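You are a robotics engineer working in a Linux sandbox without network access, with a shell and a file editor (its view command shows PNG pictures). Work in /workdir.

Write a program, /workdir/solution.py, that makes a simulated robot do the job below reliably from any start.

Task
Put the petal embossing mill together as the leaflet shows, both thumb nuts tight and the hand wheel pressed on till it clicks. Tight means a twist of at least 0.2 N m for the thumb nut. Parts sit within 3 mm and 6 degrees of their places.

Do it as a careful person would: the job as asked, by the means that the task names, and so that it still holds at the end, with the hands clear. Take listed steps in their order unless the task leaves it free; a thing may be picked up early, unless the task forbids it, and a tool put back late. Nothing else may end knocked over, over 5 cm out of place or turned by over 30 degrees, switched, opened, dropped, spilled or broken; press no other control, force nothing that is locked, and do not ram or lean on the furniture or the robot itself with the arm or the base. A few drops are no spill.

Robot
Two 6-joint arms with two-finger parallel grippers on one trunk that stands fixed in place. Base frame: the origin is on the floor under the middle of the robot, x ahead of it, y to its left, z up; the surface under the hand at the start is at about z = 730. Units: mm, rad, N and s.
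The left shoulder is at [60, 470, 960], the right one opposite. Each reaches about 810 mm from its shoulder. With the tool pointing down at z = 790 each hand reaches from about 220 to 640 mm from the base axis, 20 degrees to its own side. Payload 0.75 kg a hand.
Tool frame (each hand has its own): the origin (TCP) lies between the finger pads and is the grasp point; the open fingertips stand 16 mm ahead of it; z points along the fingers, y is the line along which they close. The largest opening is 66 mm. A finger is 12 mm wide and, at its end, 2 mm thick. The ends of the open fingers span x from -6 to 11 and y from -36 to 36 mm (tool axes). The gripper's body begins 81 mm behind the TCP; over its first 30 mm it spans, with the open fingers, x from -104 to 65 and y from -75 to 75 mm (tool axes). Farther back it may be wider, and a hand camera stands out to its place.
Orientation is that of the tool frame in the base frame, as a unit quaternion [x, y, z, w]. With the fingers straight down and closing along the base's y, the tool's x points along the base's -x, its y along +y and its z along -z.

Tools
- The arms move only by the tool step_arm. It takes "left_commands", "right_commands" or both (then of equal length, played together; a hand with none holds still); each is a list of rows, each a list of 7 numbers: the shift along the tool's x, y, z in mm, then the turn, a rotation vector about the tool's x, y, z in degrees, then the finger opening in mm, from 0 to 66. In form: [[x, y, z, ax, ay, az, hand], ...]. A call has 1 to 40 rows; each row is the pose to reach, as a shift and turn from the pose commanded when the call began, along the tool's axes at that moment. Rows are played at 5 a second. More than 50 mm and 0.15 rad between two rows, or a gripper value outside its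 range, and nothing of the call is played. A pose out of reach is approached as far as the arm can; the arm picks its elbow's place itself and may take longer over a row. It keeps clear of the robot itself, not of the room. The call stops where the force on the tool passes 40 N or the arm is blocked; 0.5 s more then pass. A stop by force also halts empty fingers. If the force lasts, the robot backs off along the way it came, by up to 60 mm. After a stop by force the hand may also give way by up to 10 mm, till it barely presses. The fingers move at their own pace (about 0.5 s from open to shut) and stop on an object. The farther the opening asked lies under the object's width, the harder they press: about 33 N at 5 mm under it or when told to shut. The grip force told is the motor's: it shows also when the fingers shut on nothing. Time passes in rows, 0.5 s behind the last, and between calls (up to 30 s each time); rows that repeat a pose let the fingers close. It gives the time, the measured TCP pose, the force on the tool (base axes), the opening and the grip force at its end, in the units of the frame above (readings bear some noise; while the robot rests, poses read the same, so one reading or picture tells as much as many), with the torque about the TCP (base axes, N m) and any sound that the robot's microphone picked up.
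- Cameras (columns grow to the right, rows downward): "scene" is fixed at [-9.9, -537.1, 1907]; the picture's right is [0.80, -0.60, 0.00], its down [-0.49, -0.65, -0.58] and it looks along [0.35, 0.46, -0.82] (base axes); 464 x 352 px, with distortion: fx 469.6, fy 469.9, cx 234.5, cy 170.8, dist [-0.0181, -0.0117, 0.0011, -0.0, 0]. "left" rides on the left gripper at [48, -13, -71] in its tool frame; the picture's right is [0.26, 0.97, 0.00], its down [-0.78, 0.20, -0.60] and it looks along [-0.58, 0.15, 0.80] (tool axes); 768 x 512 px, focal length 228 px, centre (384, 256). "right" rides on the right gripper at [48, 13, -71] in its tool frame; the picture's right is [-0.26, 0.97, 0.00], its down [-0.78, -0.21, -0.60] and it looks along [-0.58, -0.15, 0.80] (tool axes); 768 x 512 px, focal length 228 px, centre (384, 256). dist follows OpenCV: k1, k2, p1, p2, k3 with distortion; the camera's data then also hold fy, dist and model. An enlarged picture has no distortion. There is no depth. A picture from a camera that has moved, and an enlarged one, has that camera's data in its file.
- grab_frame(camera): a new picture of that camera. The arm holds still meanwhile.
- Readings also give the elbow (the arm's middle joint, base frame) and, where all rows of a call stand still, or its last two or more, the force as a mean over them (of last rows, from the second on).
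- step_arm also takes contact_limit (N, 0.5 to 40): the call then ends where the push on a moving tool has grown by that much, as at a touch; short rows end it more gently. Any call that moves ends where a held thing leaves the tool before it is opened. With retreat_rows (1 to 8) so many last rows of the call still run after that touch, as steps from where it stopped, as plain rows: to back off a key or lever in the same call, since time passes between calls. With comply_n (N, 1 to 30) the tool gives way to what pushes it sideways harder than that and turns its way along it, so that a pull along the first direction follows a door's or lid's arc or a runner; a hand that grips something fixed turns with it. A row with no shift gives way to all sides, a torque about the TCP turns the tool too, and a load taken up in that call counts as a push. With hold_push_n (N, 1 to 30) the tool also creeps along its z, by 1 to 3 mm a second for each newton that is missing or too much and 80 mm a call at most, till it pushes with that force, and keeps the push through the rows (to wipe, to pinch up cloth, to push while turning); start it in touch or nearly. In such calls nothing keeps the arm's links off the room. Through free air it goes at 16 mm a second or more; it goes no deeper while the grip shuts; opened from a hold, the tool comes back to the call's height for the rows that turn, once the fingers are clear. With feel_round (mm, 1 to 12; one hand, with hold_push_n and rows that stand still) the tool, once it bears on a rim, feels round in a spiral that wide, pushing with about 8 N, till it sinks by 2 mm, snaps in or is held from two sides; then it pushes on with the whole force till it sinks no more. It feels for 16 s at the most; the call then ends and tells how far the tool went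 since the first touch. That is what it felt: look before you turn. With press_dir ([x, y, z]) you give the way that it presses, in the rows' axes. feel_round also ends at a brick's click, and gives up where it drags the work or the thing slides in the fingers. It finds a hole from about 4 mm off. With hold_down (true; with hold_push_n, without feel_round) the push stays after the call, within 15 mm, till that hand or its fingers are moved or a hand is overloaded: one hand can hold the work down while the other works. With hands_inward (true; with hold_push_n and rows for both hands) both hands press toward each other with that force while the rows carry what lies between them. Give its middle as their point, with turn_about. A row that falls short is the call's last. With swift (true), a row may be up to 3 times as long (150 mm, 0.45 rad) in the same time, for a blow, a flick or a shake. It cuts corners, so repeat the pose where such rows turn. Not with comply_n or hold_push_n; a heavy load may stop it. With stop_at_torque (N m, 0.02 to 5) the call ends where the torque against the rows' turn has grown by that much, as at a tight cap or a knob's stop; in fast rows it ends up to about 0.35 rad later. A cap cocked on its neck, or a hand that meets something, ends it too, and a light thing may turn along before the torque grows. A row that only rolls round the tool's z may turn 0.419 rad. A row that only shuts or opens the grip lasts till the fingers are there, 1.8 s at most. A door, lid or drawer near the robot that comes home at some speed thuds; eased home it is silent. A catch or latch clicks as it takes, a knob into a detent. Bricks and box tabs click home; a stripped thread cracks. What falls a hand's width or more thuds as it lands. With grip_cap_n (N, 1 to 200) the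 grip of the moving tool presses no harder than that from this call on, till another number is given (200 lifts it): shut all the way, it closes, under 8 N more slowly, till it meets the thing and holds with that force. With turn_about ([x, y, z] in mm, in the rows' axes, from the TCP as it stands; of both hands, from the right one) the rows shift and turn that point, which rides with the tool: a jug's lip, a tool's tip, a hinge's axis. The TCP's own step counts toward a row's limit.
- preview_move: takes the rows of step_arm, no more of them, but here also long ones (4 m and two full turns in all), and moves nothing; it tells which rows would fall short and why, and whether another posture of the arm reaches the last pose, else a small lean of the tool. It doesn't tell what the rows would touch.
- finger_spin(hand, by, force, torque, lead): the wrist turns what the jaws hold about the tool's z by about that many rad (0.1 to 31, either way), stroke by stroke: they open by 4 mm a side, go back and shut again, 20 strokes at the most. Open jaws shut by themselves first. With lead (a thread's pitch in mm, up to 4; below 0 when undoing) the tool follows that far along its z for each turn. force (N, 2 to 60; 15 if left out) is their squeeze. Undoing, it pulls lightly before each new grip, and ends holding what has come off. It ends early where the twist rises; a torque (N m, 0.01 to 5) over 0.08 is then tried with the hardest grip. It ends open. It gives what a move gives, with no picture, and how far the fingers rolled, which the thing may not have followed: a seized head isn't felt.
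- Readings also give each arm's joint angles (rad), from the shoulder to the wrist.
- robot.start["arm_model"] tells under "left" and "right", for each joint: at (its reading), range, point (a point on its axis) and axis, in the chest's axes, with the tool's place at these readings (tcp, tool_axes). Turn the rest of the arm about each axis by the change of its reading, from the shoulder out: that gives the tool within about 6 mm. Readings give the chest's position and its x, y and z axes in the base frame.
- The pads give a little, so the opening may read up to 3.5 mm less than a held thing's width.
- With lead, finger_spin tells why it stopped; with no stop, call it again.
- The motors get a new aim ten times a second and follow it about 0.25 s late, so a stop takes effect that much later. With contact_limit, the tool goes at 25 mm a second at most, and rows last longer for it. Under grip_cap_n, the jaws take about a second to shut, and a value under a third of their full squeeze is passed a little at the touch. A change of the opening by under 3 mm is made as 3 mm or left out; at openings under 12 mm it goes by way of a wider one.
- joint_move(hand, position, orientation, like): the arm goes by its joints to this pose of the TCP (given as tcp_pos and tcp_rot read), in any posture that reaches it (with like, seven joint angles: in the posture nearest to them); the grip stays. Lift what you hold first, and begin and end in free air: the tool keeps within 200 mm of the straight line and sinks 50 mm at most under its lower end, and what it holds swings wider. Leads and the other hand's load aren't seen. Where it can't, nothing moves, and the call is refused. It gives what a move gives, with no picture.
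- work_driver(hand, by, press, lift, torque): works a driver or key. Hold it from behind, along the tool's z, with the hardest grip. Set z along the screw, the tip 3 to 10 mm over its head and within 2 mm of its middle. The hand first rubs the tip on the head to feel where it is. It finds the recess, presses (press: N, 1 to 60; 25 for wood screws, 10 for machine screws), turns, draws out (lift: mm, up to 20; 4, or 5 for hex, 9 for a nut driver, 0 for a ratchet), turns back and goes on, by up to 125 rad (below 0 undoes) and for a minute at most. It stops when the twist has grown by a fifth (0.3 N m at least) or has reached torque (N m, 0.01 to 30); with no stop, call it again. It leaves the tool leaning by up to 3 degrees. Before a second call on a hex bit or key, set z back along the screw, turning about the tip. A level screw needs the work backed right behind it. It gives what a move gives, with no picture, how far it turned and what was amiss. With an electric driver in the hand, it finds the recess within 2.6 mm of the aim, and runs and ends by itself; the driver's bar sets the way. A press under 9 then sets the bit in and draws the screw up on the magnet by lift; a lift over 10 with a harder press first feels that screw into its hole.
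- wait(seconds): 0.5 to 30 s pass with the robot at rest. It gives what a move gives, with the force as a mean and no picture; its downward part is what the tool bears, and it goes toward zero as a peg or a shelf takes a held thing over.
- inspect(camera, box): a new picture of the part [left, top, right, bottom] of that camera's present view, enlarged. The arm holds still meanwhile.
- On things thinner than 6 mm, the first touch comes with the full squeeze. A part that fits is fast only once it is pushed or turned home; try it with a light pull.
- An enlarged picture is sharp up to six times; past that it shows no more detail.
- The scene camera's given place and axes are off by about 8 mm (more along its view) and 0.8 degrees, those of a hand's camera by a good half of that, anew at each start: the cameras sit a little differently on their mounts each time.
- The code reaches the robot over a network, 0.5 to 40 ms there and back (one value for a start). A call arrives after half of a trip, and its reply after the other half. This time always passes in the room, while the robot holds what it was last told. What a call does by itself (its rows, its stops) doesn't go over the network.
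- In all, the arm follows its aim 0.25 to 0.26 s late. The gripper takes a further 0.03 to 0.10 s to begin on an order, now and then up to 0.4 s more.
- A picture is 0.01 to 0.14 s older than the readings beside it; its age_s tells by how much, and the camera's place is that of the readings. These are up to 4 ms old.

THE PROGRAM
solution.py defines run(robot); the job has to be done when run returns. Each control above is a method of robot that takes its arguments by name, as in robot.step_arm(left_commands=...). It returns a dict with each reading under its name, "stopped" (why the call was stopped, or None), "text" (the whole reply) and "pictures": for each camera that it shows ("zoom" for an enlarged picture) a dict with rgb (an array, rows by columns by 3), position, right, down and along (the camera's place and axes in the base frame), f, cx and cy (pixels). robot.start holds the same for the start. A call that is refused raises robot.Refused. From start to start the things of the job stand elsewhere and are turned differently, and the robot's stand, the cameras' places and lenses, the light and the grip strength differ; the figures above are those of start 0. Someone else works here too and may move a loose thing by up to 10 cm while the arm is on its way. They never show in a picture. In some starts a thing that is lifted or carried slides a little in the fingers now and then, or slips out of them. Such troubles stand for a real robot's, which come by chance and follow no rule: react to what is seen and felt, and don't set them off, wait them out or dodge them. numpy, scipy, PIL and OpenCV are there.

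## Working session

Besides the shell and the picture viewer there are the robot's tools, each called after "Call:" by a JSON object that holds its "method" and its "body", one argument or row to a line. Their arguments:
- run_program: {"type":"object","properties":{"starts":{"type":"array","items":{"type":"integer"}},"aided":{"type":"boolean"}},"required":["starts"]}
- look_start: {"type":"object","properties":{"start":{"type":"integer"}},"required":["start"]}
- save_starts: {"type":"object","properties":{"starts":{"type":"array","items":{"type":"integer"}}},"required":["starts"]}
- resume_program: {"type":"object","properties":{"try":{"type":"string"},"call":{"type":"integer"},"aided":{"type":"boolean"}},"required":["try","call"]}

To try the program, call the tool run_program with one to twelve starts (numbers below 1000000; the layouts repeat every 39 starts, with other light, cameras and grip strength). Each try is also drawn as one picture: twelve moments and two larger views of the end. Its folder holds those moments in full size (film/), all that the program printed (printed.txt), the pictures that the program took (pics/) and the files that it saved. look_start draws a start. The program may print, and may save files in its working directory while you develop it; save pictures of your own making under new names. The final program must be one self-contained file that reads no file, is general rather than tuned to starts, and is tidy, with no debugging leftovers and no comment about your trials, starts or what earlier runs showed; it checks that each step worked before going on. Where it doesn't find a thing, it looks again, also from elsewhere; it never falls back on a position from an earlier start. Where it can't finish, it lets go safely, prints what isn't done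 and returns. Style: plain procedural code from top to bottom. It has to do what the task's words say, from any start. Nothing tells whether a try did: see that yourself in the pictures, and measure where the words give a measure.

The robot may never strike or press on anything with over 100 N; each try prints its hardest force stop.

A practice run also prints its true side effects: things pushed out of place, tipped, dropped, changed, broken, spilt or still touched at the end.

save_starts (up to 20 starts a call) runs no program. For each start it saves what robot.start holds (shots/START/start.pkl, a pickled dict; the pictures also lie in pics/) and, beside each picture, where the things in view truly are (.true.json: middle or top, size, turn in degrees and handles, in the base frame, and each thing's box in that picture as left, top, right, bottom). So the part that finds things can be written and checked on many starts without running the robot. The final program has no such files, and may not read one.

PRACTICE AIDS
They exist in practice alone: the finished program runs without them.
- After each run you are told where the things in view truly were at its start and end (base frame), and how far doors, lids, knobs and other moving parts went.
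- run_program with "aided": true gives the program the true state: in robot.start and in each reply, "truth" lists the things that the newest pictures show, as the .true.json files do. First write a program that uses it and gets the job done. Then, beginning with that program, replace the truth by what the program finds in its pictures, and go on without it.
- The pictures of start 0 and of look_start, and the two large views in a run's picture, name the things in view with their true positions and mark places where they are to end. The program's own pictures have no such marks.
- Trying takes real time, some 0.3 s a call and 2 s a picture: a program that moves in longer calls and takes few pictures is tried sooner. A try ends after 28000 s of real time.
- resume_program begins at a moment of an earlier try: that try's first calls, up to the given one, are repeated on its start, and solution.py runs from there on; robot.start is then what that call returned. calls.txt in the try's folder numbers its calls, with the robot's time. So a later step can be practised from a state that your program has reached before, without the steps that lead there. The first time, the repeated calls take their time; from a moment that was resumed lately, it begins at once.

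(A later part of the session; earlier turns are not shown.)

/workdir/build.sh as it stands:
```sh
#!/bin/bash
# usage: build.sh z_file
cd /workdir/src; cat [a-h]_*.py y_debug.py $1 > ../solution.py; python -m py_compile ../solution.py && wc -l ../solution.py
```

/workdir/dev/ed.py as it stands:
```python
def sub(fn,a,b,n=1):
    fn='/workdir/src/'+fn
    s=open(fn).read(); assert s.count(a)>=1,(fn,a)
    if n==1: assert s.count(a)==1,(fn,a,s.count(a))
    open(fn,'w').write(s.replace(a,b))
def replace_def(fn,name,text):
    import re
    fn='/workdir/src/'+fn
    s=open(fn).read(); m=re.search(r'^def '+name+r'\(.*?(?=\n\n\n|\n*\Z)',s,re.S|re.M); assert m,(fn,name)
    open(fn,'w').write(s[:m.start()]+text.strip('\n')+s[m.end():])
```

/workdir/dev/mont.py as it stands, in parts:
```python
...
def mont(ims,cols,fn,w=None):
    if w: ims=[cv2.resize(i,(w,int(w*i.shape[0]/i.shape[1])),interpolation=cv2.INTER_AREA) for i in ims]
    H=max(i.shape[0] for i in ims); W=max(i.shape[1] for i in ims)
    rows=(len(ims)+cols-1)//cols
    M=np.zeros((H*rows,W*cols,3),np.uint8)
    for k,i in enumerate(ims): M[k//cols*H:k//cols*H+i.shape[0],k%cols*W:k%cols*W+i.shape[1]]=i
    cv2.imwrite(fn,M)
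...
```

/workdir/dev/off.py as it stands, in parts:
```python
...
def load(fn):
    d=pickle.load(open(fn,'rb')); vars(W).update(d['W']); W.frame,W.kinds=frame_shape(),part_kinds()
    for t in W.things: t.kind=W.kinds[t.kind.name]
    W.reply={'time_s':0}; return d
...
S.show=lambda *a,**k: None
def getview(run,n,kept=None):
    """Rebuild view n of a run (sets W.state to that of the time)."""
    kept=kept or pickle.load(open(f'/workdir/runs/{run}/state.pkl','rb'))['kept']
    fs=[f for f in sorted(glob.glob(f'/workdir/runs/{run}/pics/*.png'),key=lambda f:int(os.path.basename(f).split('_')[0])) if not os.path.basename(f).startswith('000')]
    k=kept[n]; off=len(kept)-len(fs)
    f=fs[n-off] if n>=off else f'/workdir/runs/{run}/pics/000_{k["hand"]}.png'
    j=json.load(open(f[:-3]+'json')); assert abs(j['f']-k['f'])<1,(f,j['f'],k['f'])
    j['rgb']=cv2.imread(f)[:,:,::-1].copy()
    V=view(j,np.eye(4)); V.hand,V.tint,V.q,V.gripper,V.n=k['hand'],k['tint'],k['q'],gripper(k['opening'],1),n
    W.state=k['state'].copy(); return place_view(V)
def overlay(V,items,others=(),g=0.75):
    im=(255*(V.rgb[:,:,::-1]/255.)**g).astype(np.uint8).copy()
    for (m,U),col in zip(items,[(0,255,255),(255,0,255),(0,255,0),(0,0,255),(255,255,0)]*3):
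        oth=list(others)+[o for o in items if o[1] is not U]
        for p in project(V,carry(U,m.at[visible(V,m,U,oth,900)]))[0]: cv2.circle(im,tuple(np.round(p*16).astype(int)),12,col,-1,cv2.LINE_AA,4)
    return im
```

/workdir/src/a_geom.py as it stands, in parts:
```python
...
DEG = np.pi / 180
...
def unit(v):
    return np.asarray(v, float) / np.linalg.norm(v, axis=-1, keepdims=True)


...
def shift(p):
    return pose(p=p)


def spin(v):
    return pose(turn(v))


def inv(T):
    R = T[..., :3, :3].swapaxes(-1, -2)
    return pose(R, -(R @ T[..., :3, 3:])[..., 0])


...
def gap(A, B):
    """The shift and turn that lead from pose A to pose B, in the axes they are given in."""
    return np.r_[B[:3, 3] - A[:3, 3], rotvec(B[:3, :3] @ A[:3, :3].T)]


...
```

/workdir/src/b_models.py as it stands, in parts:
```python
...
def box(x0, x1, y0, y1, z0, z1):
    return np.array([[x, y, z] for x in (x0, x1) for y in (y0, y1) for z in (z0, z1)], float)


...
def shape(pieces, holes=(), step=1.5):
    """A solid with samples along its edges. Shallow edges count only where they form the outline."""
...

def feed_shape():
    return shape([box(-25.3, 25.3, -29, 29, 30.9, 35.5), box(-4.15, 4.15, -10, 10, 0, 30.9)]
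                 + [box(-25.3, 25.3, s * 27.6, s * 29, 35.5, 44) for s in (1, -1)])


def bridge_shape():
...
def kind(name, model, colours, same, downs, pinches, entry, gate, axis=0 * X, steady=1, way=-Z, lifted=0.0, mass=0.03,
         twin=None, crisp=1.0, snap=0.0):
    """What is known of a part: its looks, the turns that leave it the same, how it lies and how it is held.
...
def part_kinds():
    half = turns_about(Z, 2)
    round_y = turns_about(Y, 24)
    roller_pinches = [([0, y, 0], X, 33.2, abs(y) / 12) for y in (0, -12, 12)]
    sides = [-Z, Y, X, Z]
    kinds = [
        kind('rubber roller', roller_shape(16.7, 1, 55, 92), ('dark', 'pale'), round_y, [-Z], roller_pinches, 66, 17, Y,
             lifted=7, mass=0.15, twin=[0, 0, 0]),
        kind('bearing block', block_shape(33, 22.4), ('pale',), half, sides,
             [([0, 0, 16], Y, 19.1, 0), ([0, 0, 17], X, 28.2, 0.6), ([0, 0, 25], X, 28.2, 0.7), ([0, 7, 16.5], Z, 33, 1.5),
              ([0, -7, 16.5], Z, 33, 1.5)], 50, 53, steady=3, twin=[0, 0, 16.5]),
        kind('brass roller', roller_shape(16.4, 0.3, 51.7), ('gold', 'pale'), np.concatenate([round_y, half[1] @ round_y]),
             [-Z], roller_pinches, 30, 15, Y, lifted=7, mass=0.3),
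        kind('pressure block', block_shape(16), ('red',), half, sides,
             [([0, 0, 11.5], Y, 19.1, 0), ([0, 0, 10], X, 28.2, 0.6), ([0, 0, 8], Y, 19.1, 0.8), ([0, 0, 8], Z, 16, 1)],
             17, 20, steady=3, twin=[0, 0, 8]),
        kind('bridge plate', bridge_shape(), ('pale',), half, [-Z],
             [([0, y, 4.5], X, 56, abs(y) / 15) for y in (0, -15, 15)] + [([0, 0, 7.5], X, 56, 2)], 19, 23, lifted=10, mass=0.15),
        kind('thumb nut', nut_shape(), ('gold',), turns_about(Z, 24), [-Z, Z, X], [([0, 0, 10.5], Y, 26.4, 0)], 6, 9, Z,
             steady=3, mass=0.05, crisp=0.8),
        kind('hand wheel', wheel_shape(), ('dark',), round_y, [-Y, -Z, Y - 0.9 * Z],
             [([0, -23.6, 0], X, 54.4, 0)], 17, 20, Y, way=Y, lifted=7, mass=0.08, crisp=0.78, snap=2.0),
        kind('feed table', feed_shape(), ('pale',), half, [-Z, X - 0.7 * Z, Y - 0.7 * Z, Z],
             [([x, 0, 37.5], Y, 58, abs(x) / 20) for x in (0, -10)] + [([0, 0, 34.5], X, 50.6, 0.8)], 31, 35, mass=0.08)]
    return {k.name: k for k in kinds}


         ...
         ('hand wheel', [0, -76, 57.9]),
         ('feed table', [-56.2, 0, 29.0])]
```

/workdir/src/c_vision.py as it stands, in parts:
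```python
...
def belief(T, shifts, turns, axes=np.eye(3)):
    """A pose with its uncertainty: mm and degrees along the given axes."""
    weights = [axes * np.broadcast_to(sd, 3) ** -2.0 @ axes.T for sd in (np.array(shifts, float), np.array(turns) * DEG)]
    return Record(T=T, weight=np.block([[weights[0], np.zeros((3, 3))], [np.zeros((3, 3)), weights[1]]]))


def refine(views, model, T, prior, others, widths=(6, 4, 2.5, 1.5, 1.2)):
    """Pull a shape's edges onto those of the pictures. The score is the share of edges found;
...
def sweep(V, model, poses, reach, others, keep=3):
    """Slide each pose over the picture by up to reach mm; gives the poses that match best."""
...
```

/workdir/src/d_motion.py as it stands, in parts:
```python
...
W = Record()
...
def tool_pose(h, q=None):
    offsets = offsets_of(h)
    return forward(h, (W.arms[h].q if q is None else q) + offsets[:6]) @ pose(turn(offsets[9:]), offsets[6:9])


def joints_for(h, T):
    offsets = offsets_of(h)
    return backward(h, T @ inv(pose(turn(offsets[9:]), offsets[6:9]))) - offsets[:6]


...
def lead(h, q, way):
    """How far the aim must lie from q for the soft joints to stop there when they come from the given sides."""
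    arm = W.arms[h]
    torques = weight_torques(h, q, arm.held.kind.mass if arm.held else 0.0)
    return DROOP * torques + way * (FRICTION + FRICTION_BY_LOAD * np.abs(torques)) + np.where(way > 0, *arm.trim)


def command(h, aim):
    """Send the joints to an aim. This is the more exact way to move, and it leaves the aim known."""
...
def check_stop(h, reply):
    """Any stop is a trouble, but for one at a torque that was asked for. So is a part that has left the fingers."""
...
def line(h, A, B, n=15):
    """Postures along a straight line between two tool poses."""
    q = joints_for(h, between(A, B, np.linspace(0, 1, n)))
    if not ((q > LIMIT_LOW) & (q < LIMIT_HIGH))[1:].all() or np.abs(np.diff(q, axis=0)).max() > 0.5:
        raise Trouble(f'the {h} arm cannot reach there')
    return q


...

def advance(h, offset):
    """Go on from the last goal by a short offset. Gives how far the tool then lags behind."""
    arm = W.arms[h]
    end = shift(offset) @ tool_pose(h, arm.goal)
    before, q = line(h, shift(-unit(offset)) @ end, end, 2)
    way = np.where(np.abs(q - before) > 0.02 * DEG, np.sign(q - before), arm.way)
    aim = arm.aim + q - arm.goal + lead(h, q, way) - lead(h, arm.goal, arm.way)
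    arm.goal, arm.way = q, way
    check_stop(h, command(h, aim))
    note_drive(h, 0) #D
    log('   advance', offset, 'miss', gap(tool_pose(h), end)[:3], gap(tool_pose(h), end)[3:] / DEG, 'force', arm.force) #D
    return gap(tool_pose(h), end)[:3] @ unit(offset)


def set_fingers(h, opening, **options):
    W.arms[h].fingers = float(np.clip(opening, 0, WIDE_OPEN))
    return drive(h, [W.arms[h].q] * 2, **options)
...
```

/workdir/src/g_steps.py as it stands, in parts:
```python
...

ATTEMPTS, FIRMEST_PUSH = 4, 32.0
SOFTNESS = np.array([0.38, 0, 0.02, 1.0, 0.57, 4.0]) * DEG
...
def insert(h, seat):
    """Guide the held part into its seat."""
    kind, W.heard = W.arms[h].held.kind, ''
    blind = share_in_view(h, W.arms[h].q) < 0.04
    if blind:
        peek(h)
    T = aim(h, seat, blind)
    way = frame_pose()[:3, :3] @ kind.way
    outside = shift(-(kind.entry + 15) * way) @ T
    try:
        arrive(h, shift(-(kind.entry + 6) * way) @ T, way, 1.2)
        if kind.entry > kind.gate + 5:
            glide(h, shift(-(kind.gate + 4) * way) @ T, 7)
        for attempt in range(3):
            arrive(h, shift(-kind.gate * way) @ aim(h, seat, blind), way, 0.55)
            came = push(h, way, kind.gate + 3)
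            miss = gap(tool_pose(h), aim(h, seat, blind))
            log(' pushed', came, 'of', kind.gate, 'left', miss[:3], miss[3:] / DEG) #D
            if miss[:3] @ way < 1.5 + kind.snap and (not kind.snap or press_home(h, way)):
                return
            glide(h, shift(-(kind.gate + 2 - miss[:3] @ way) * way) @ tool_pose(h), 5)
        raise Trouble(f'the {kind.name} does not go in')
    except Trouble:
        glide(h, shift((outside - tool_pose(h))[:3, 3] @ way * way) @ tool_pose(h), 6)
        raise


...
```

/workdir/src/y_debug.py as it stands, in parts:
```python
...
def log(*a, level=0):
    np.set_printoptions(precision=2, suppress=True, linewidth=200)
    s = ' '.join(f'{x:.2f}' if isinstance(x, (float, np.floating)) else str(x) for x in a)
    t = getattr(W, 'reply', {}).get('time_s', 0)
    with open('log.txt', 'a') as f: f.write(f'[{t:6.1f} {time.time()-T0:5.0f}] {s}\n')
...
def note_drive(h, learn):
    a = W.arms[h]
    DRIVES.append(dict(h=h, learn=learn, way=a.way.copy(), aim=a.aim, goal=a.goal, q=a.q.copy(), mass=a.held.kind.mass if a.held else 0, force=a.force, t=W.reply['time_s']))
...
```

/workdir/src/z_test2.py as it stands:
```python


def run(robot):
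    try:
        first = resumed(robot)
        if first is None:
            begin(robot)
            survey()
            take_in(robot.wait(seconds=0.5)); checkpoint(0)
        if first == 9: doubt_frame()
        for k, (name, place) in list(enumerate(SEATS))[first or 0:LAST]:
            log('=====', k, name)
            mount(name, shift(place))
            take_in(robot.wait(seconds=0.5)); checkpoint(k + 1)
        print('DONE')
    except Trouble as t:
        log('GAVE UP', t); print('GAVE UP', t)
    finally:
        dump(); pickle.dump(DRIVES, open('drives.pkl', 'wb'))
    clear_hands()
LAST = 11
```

View /workdir/pics/m.png

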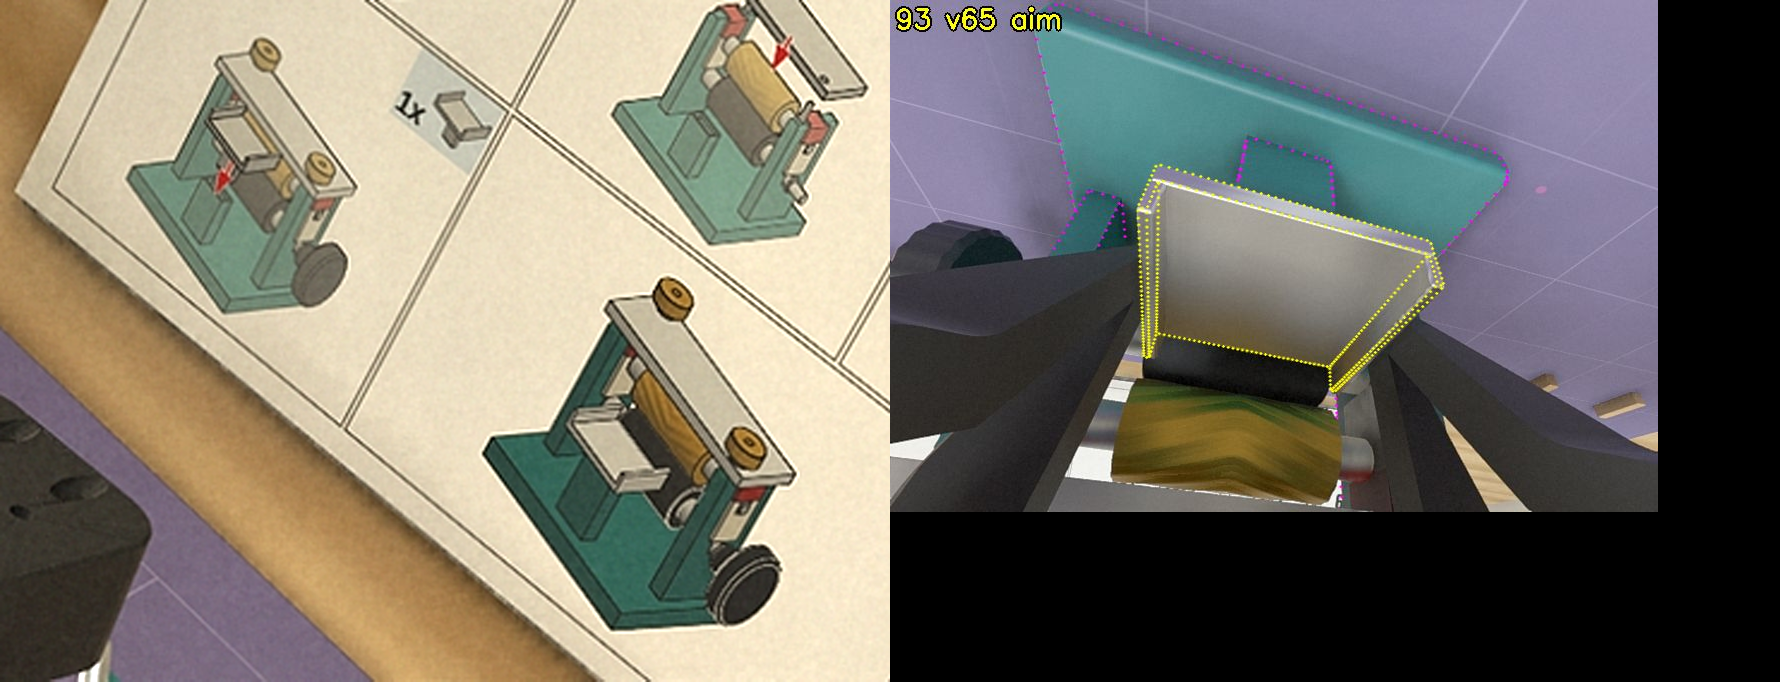

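```bash
cd /workdir && python - <<'E'
import sys; sys.path.insert(0,'dev')
from off import *
from mont import mont
from scipy.optimize import least_squares
im=cv2.imread('pics/m.png')[:,:890]
P=np.array([[-78,76,15],[-78,76,0],[-78,-76,15],[-78,-76,0],[-28,76,124.1],[-28,-76,124.1],[28,-76,124.1],[19,62.1,139.1],[-19,-62.1,139.1],[0,-107.3,57.9],[-64.5,-14.45,15.7],[-64.5,14.45,15.7]])
p=np.array([[490,437],[484,452],[616,614],[610,629],[609,298],[745,478],[795,473],[675,293],[748,441],[749,591],[580,540],[555,505]],float)
def proj(m,P):
    h=np.c_[P,np.ones(len(P))]@np.r_[m,1].reshape(3,4).T; return h[:,:2]/h[:,2:]
A=np.linalg.lstsq(np.c_[P,np.ones(len(P))],p,rcond=None)[0].T
m=least_squares(lambda m:(proj(m,P)-p).ravel(),np.r_[A.ravel(),0,0,0],loss='soft_l1',x_scale='jac').x
print((proj(m,P)-p).round(1).tolist())
ims=[]
for z in (29,39):
    o=cv2.resize(im[260:650,470:810],None,fx=2.2,fy=2.2,interpolation=cv2.INTER_CUBIC)
    f=feed_shape()
    for q in proj(m,f.at[f.at[:,2]>30]+[-56.2,0,z]): cv2.circle(o,tuple(((q-[470,260])*2.2).astype(int)),1,(0,0,255),-1)
    cv2.putText(o,str(z),(10,40),0,1.2,(0,0,255),2); ims.append(o)
mont(ims,2,'pics/m2.png')
E
```

```text
[[1.2, -0.6], [-1.4, 2.1], [2.6, -0.5], [-1.1, 1.4], [-1.1, -0.1], [-2.2, -0.1], [0.1, -0.3], [0.4, 0.2], [1.9, 0.4], [-0.3, 0.2], [-0.1, -1.6], [0.7, -0.1]]
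```

View /workdir/pics/m2.png

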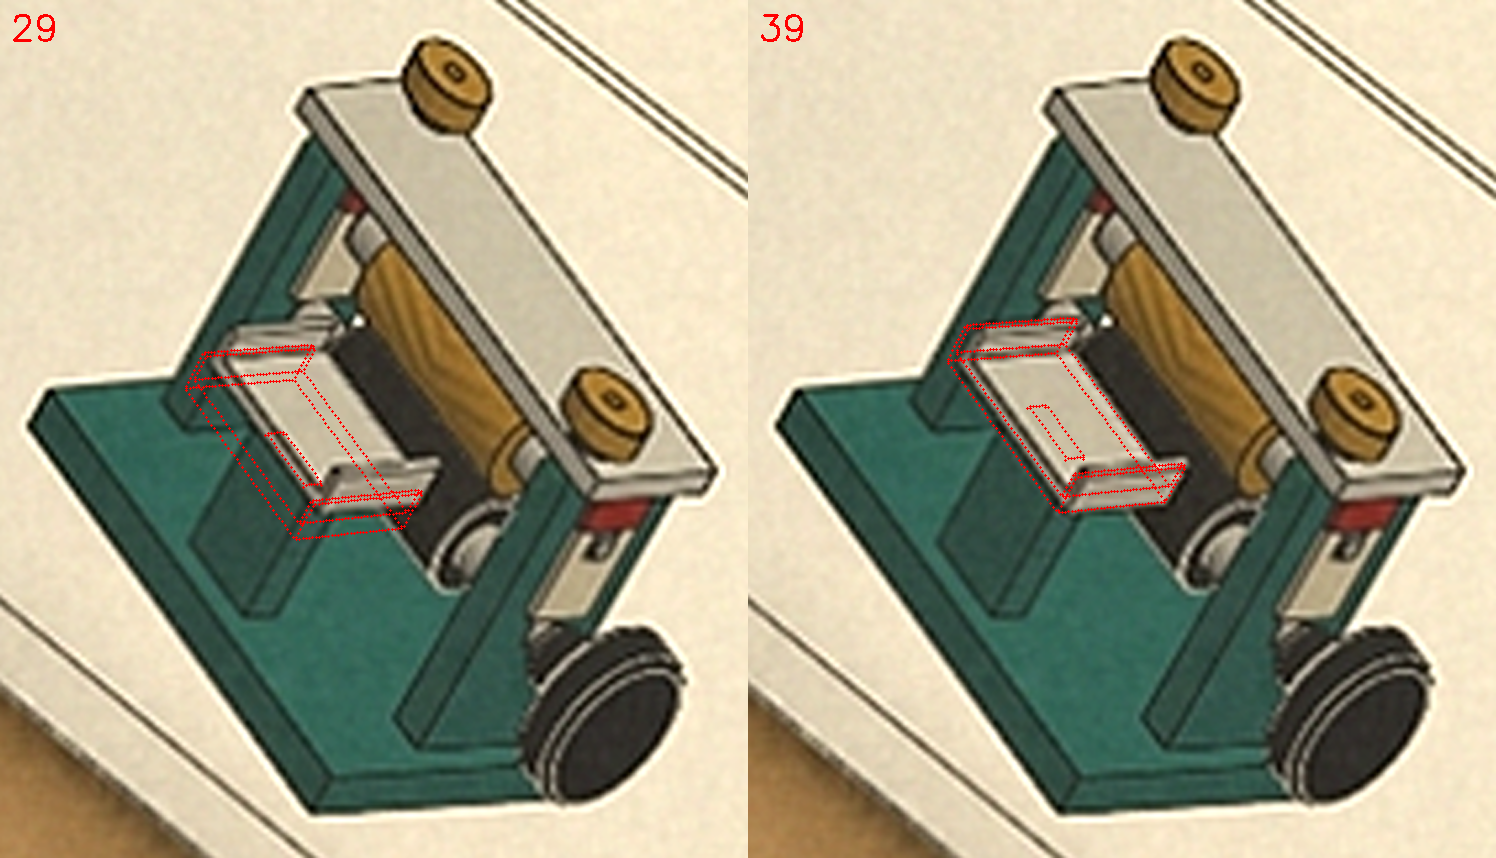

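```bash
cd /workdir && sed -n '/===== 9/,/===== 10/p' runs/025_start7/log.txt | grep -v "show\|frame seen" | cut -c1-170 | head -60; sed -n '/===== 10/,/pushed/p' runs/025_start7/log.txt | cut -c1-200 | head -30
```

```text
[1068.7     5] ===== 9 hand wheel
[1068.7     6] direct hand wheel ('right', np.float64(0.37845962405029887)) seat [ inf 0.15]
[1068.7     6] pick plan right 0.38 width 54.40 tool z [-0.06  0.28 -0.96] x [-0.02 -0.96 -0.28] q [ 0.22  0.64  1.61  0.36  0.93 -1.54]
[1072.5    12]    settle [551] [np.float64(0.89)]
[1072.5    12]  seen again [ 1.51 -2.14 -3.69] [ 0.4  -0.    0.02]
[1074.3    15]    settle [606] [np.float64(0.85)]
[1074.3    15]  seen again [ 0.01  0.22 -0.85] [-0.02  0.   -0.1 ]
[1076.0    17]    arrive [ 0.02 -0.48 -0.27] [ 0.11  0.11 -0.05]
[1076.8    18]    advance [-0.37  1.74 -5.73] miss [0.7  0.12 0.08] [0.21 0.01 0.05] force [ 5.4 -0.6  5.6]
[1077.5    19]    advance [-0.37  1.74 -5.73] miss [0.87 0.4  0.2 ] [ 0.23 -0.03  0.23] force [ 4.4 -0.1  4.3]
[1078.6    21]  gripped 54.10 of 54.40 32.60
[1080.3    26]  grip 0.76 [ 0.13 -0.16 -0.61] [ 0.21 -0.64  0.83] opening 54.10
[1080.3    26] bring 0.14 tool z [ 0.25  0.24 -0.94] x [ 0.06 -0.97 -0.24] q [ 0.79  0.7   1.43 -0.01  0.65 -0.79]
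[1083.4    33]   frame right 0.84 [ 1.44 -0.44  0.77] [-0.12 -0.15  0.16] 1.77
[1083.4    33]  grip 0.80 [ 0.02  0.03 -0.02] [ 0.02 -0.08  0.09] opening 54.10
[1085.3    36]    arrive [-0.1  -0.14  0.8 ] [-0.15  0.25 -0.03]
[1085.3    38]   frame right 0.88 [ 0.04 -0.76  0.29] [-0.1  -0.17 -0.05] 0.73
[1085.3    39]  grip 0.78 [ 0.02 -0.01 -0.03] [-0.01  0.01 -0.02] opening 54.10
[1087.3    42]    arrive [-0.43 -0.08 -0.5 ] [-0.25  0.35  0.2 ]
[1088.8    45]    arrive [-0.18  0.43 -0.43] [-0.18  0.09  0.06]
[1089.6    46]    advance [0.06 5.75 0.  ] miss [-0.73  0.98  0.67] [0.14 0.02 0.14] force [-13.4 -15.    1.4]
[1090.3    49]    advance [0.06 5.75 0.  ] miss [-1.52  5.72  0.88] [ 0.78 -0.22  0.04] force [-18.5 -21.8   5.1]
[1090.3    51]   frame right 0.82 [-0.02 -0.18  0.32] [-0.21 -0.08  0.  ] 0.49
[1090.3    52]  grip 0.78 [ 0.   -0.03 -0.24] [ 0.03 -1.55  0.1 ] opening 54.10
[1090.3    52]  pushed 5.79 of 20 left [-1.45 14.64  0.94] [-0.76 -0.18 -0.24]
[1091.8    58]   frame right 0.83 [-0.28 -0.17  0.29] [-0.1  -0.11  0.  ] 0.42
[1091.8    58]  grip 0.79 [ 0.01  0.01 -0.16] [ 0.01 -0.98  0.02] opening 54.10
[1093.7    62]    arrive [-0.49 -0.47  0.05] [ 0.02 -0.11  0.11]
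[1094.5    63]    advance [0.06 5.75 0.  ] miss [-0.69  1.28  0.92] [ 0.1  -0.22  0.27] force [-13.3 -14.4   1.5]
[1095.2    65]    advance [0.06 5.75 0.  ] miss [-2.08  5.96  1.02] [ 0.71 -0.41  0.24] force [-17.9 -21.8   5.4]
[1095.2    68]   frame right 0.83 [ 0.18 -0.09  0.38] [-0.23 -0.12  0.04] 0.83
[1095.2    68]  grip 0.83 [ 0.   -0.02 -0.18] [ 0.02 -1.61  0.03] opening 54.10
[1095.2    68]  pushed 5.56 of 20 left [-1.58 14.79  1.18] [-0.89 -0.4  -0.1 ]
[1096.7    75]   frame right 0.84 [0.01 0.18 0.56] [-0.07 -0.11 -0.  ] 0.92
[1096.7    75]  grip 0.83 [-0.   -0.02 -0.04] [ 0.01 -0.19  0.06] opening 54.10
[1098.6    78]    arrive [0.69 0.04 0.33] [ 0.17  0.17 -0.03]
[1100.1    82]    arrive [-0.03  1.05  0.65] [-0.06 -0.04 -0.07]
[1101.7    85]    arrive [ 0.04 -0.58 -0.25] [-0.19  0.15 -0.  ]
[1102.4    87]    advance [0.06 5.75 0.  ] miss [-0.8  -0.05 -0.08] [-0.12  0.22 -0.03] force [-12.  -13.2   2.1]
[1103.2    89]    advance [0.06 5.75 0.  ] miss [-0.38 -0.42 -0.13] [-0.18  0.26  0.01] force [-12.7 -13.7   1.3]
[1103.9    91]    advance [0.06 5.75 0.  ] miss [-0.77 -0.32  0.14] [-0.18  0.23  0.09] force [-13.1 -14.9   1.1]
[1104.7    94]    advance [0.06 5.75 0.  ] miss [-1.54  5.   -0.01] [ 0.51 -0.   -0.02] force [-17.1 -22.1   3.9]
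[1104.7    97]   frame right 0.82 [-0.01 -0.3   0.62] [-0.14 -0.18  0.05] 0.98
[1104.7    97]  grip 0.82 [ 0.04  0.02 -0.07] [-0.01 -0.14 -0.04] opening 54.10
[1104.7    97]  pushed 18.01 of 20 left [-1.46  1.87 -0.02] [ 0.37  0.01 -0.07]
[1105.8   100]    press 4 [ 0.5 -3.2  4.5] real 3.74 [ 1.78 -4.92 -0.16]
[1106.5   103]    press 7 [-2.9 -9.4  4.2] real 6.57 [ 1.77 -4.62 -0.19]
[1107.2   105]    press 10 [ -6.4 -16.8   3.1] real 10.51 [ 1.74 -4.57 -0.25]
[1108.0   108]    press 13 [ -1.3 -15.1   6.5] real 13.94 [ 1.73 -4.51 -0.23]
[1108.7   110]    press 16 [  4.6 -11.8   7.3] real 16.55 [ 1.77 -4.24 -0.26]
[1109.4   113] SOUND ['heard: snap'] 'snap'
[1109.4   113]    press 19 [ -1.8 -22.4   7.8] real 20.80 [ 1.5  -3.46 -0.17]
[1113.4   123]   frame right 0.70 [-0.17  0.43  0.21] [ 0.38 -0.06 -0.03] 0.84
[1113.4   123]  seat hand wheel 0.86 [ 0.39 -1.09  1.25] [ 0.09 -0.    0.49]
[1114.8   125] CHECKPOINT 10 time 1114.80
[1114.8   125] ===== 10 feed table
[1114.8   125] ===== 10 feed table
[1114.8   126] direct feed table None seat [0.18 0.44]
[1114.8   126] pick plan left 6.12 width 50.60 tool z [-0.19 -0.08 -0.98] x [ 0.98 -0.11 -0.18] q [ 0.96  0.83  1.32  0.21  1.06 -2.36]
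[1131.3   149]   show 26 v19 again 0.40 0.33
[1132.6   154]   show 27 v21 feed ta 0.70 0.70
[1132.6   154]    settle [542] [np.float64(0.67)]
[1132.6   154] found feed table [334.43  32.01 758.57] up [-0.01 -0.    1.  ] yaw -99.55
[1132.6   154] TROUBLE the feed table is not where it was
[1132.6   155] direct feed table ('left', np.float64(0.32336327287493494)) seat [0.18 0.44]
[1132.6   155] pick plan left 0.32 width 58.00 tool z [-0.04 -0.25 -0.97] x [ 0.16  0.96 -0.25] q [ 0.95  0.7   1.5   0.22  0.8  -0.91]
[1139.7   164]   show 28 v22 again 0.73 0.73
[1139.7   164]    settle [522] [np.float64(0.68)]
[1139.7   164]  seen again [ 2.17 -3.08 -4.02] [-3.41  2.02 -0.53]
[1141.5   167]   show 29 v23 again 0.71 0.71
[1141.5   167]    settle [535] [np.float64(0.56)]
[1141.5   167]  seen again [-0.77  2.05  4.3 ] [ 1.89 -1.4   0.43]
[1143.3   169]    arrive [1.   0.08 0.45] [-0.09  0.01 -0.1 ]
[1144.1   170]    advance [-0.33 -1.63 -5.77] miss [1.07 0.34 0.82] [-0.11 -0.   -0.13] force [-8.6 12.3  3.8]
[1144.8   171]    advance [-0.33 -1.63 -5.77] miss [0.67 0.41 1.24] [-0.1   0.02 -0.21] force [-7.7 12.9  4.3]
[1146.4   174]  gripped 57.30 of 58.00 32.90
[1148.1   178]   show 30 v24 grip 0.64
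[1148.1   178]  grip 0.64 [-1.87  0.56  0.87] [-0.03 -0.42  0.43] opening 57.30
[1148.1   178] bring 0.17 tool z [ 0.25 -0.   -0.97] x [-0.97  0.   -0.25] q [ 0.99  0.8   1.18 -0.27  1.04  1.14]
[1154.9   194]   show 31 v26 frame 0.72
[1154.9   194]   frame left 0.72 [ 0.08 -0.04  0.1 ] [ 0.16 -0.48  0.27] 1.09
[1154.9   194]  frame seen True
[1154.9   194]   show 32 v25 grip 0.61
[1154.9   194]  grip 0.61 [ 0.27 -1.03 -3.47] [ 2.32 -1.69  0.42] opening 57.30
[1154.9   194]   show 33 v25 aim
[1158.2   201]    arrive [-0.45 -0.37  0.45] [-0.25  0.1   0.05]
```

```bash
cd /workdir && python - <<'E'
import sys; sys.path.insert(0,'dev')
from off import *
from mont import mont
d=load('runs/025_start7/state.pkl'); kept=d['kept']
ims=[]
for n in (19,21,22,23,24,25):
    V=getview('025_start7',n,kept); ims.append((255*(V.rgb[:,:,::-1]/255.)**0.9).astype(np.uint8))
mont(ims,3,'pics/m.png',w=600)
E
```

```text
Traceback (most recent call last):
  File "<stdin>", line 7, in <module>
  File "/workdir/dev/off.py", line 18, in getview
    j=json.load(open(f[:-3]+'json')); assert abs(j['f']-k['f'])<1,(f,j['f'],k['f'])
                                             ^^^^^^^^^^^^^^^^^^^^
AssertionError: ('/workdir/runs/025_start7/pics/826_zoom.png', 435.0, 518.1)
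```

View /workdir/pics/m.png

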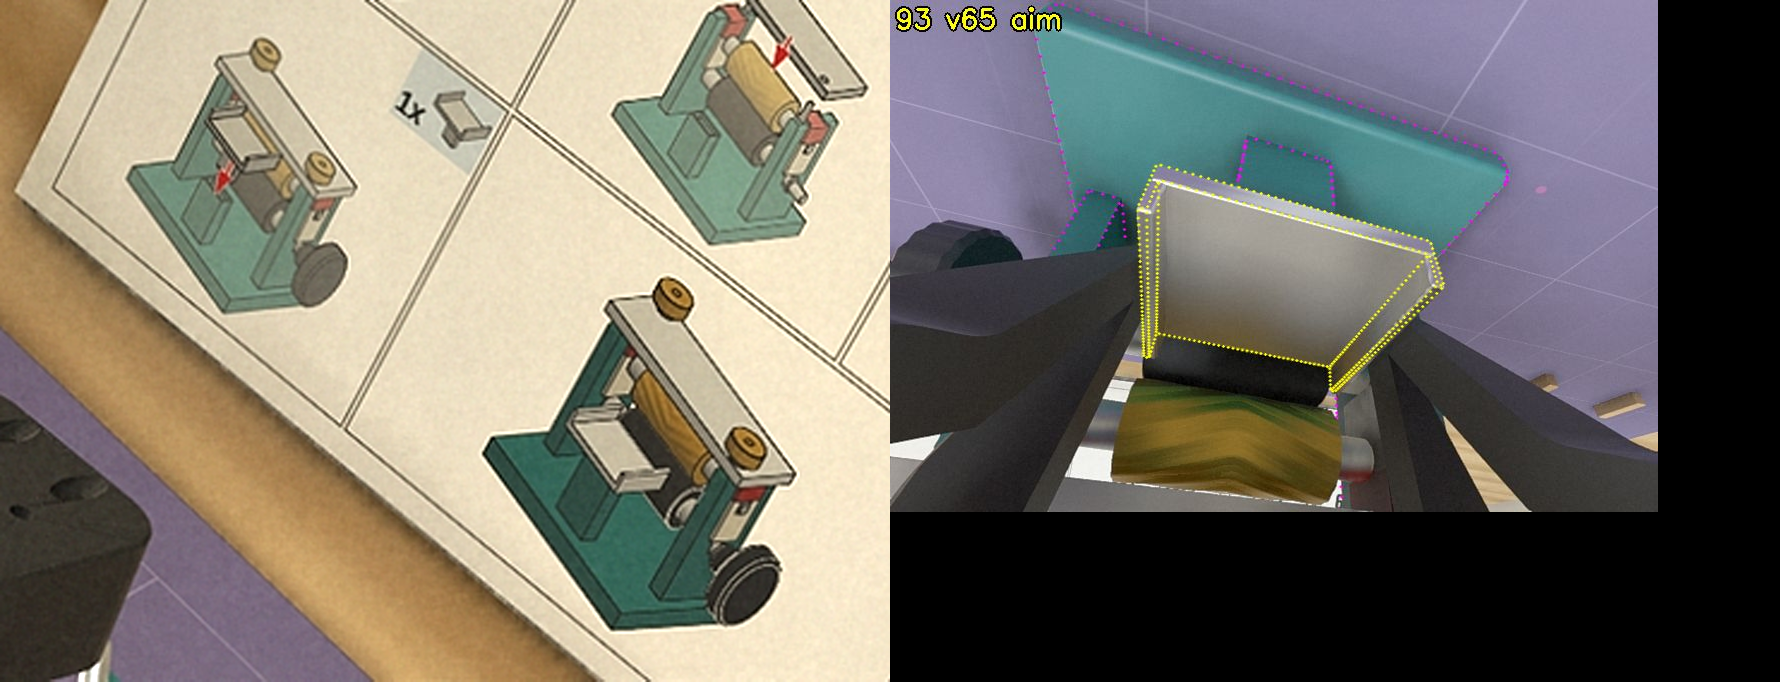

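```bash
cd /workdir && python - <<'E'
s=open('dev/off.py').read()
a=s.index("    k=kept[n]; off="); b=s.index("    j=json.load(open(f[:-3]")
s=s[:a]+'''    k=kept[n]
    if run not in OFFS:
        F=[json.load(open(f[:-3]+'json'))['f'] for f in fs]
        OFFS[run]=max(range(-6,7),key=lambda o:sum(0<=i-o<len(F) and abs(F[i-o]-kk['f'])<1 for i,kk in enumerate(kept)))
    off=OFFS[run]
    f=fs[n-off] if n>=off else f'/workdir/runs/{run}/pics/000_{k["hand"]}.png'
'''+s[b:]
s=s.replace("def getview(","OFFS={}\ndef getview(")
open('dev/off.py','w').write(s)
E
python - <<'E'
import sys; sys.path.insert(0,'/workdir/dev')
from off import *
from mont import mont
d=load('runs/025_start7/state.pkl'); kept=d['kept']
ims=[]
for n in (19,21,22,23,24,25):
    V=getview('025_start7',n,kept); ims.append((255*(V.rgb[:,:,::-1]/255.)**0.9).astype(np.uint8))
mont(ims,3,'pics/m.png',w=600)
E
```

```text
(no output)
```

View /workdir/pics/m.png

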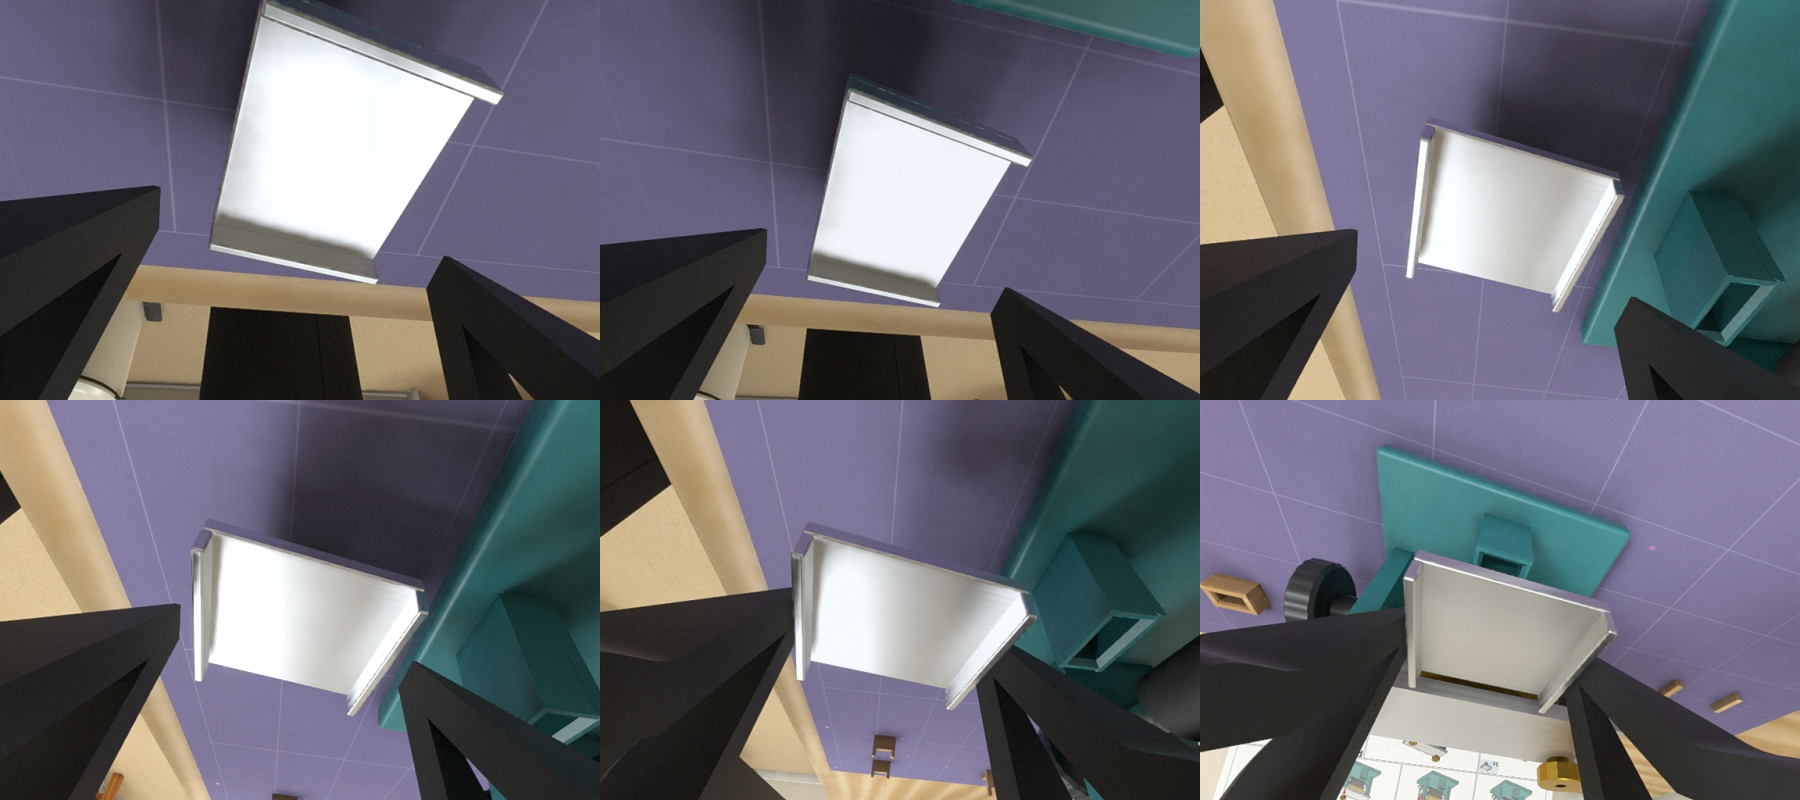

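```bash
cd /workdir && cat > dev/t_feed.py <<'E'
from off import *
from mont import mont
d=load('/workdir/runs/025_start7/state.pkl'); kept=d['kept']; grip=W.arms['left'].grip
Vs=[getview('025_start7',n,kept) for n in (19,21,22,23,24,25,65)]
def model(hx,z0,z1,t,top,hy=29):
    return shape([box(-hx, hx, -hy, hy, z0, z1), box(-4.15, 4.15, -10, 10, 0, z0)]+[box(-hx, hx, s*(hy-t), s*hy, z1, top) for s in (1, -1)])
p=np.array([25,31,35,3,44.])
m=model(*p)
T0=shift([336,34,739.])@spin(-99*DEG*Z)
def ref(V,m,T,w): return refine([V],m,T,belief(T,10,5),V.own,w)
Ts=[]
for i,V in enumerate(Vs):
    T=T0 if i<4 else V.tool@grip
    Ts.append(max((ref(V,m,U,(12,9,6,4,2.5,1.5)) for U in sweep(V,m,[T],15,V.own,5)),key=lambda f:f.score).T)
def ev(p,keep=False):
    m=model(*p); out=[ref(V,m,T,(4,2.5,1.5,1.5)) for V,T in zip(Vs,Ts)]
    if keep: Ts[:]=[f.T for f in out]
    return np.mean([f.score for f in out]),out
best,_=ev(p,True); print(best)
for step in (0.5,0.25,0.12):
    for it in range(2):
        for k in range(4):
            for s in (1,-1):
                while True:
                    q=p.copy(); q[k]+=s*step; v,_=ev(q)
                    if v>best+1e-4: best,p=v,q; ev(p,True)
                    else: break
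    print(step,best,p)
v,out=ev(p); m=model(*p)
for V,f in zip(Vs,out): print(f.score,f.T[:3,3],f.T[:3,2],(inv(V.tool)@f.T)[:3,3],(inv(V.tool)@f.T)[:3,2])
mont([overlay(V,[(m,f.T)],V.own,1.0)[:400,200:650] for V,f in zip(Vs,out)],4,'/workdir/pics/m.png')
E
cd dev && python t_feed.py
```

```text
0.7304503265588613
0.5 0.7747074209507943 [25.  31.  35.   2.5 44. ]
0.25 0.7898067803329394 [25.   30.75 35.    2.25 44.  ]
0.12 0.7936644253363444 [25.   30.63 34.88  2.25 44.  ]
0.8109698456904005 [335.23  32.19 738.16] [ 0. -0.  1.] [23.74  0.3  68.21] [-0.18  0.1  -0.98]
0.815970950024495 [334.78  32.2  737.92] [ 0.01 -0.    1.  ] [19.69 -1.23 75.68] [-0.17  0.11 -0.98]
0.8045866495854465 [336.87  32.28 738.15] [-0.01  0.01  1.  ] [11.48  3.75 93.03] [-0.24 -0.02 -0.97]
0.8013028867120822 [336.96  32.03 738.98] [-0.01  0.01  1.  ] [14.84  0.5  59.76] [-0.3  -0.04 -0.95]
0.7618036906992283 [336.92  29.47 771.06] [-0.01  0.01  1.  ] [14.01  0.59 41.04] [-0.27 -0.01 -0.96]
0.7882681140053908 [402.9   29.36 822.1 ] [ 0.02 -0.02  1.  ] [14.19  0.83 40.98] [-0.27 -0.02 -0.96]
0.7694660344204342 [407.18  28.66 779.59] [-0.02 -0.03  1.  ] [15.43  0.55 40.31] [-0.31 -0.01 -0.95]
```

View /workdir/pics/m.png

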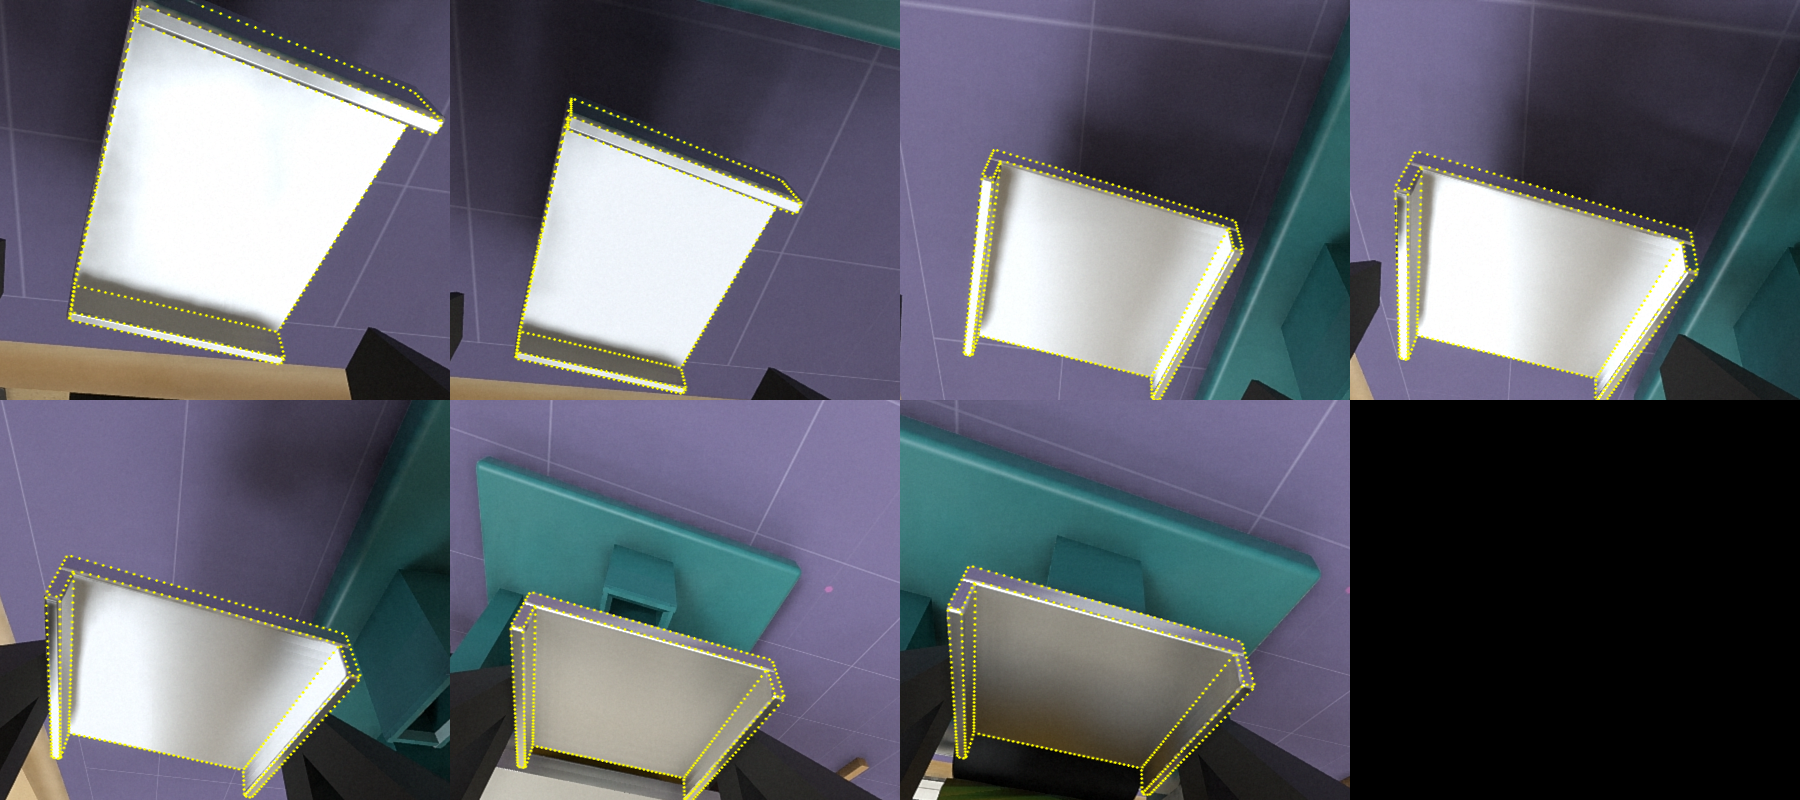

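```bash
cd /workdir && python - <<'E'
import sys; sys.path.insert(0,'dev')
from ed import *
replace_def('b_models.py','feed_shape','''
def feed_shape():
    return shape([box(-25, 25, -29, 29, 30.7, 34.9), box(-4.15, 4.15, -10, 10, 0, 30.7)]
                 + [box(-25, 25, s * 26.75, s * 29, 34.9, 44) for s in (1, -1)])
''')
sub('b_models.py',"X, 50.6, 0.8)], 31, 35, mass=0.08)]","X, 50, 0.8)], 20, 24, mass=0.08)]")
sub('b_models.py',"[-56.2, 0, 29.0]","[-56.2, 0, 40.0]")
replace_def('d_motion.py','advance','''
def advance(h, offset):
    """Go on from the last goal by a short offset, steering back to the line. Gives how far the tool then lags behind."""
    arm, along = W.arms[h], unit(offset)
    start = tool_pose(h, arm.goal)
    end, aside = shift(offset) @ start, np.cross(along, np.cross(gap(tool_pose(h), start)[:3], along))
    before, q = line(h, shift(-along) @ end, end, 2)
    way = np.where(np.abs(q - before) > 0.02 * DEG, np.sign(q - before), arm.way)
    steered = joints_for(h, shift(0.7 * np.clip(aside, -1.2, 1.2)) @ end)
    aim = arm.aim + steered - arm.goal + lead(h, q, way) - lead(h, arm.goal, arm.way)
    arm.goal, arm.way = q, way
    check_stop(h, command(h, aim))
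    note_drive(h, 0) #D
    log('   advance', offset, 'miss', gap(tool_pose(h), end)[:3], gap(tool_pose(h), end)[3:] / DEG, 'force', arm.force) #D
    return gap(tool_pose(h), end)[:3] @ along
''')
replace_def('g_steps.py','push','''
def push(h, way, depth, lag=3.0, careful=0):
    """Go on along way in stages, until depth or until the tool is held up. So many stages at first are short ones."""
    rest = depth - SHORT_STAGE * careful
    count = int(rest / 6.1) + 1
    for stage in [SHORT_STAGE] * careful + [rest / count] * count:
        if advance(h, stage * way) > lag:
            break
''')
sub('g_steps.py',"ATTEMPTS, FIRMEST_PUSH = 4, 32.0","ATTEMPTS, SHORT_STAGE, FIRMEST_PUSH = 4, 2.5, 32.0")
sub('g_steps.py',"came = push(h, way, kind.gate + 3)","push(h, way, kind.gate + 3, careful=2)")
sub('g_steps.py',"log(' pushed', came, 'of', kind.gate, 'left'","log(' pushed', kind.name, 'of', kind.gate, 'left'")
E
./build.sh z_test2.py
```

```text
1901 ../solution.py
```

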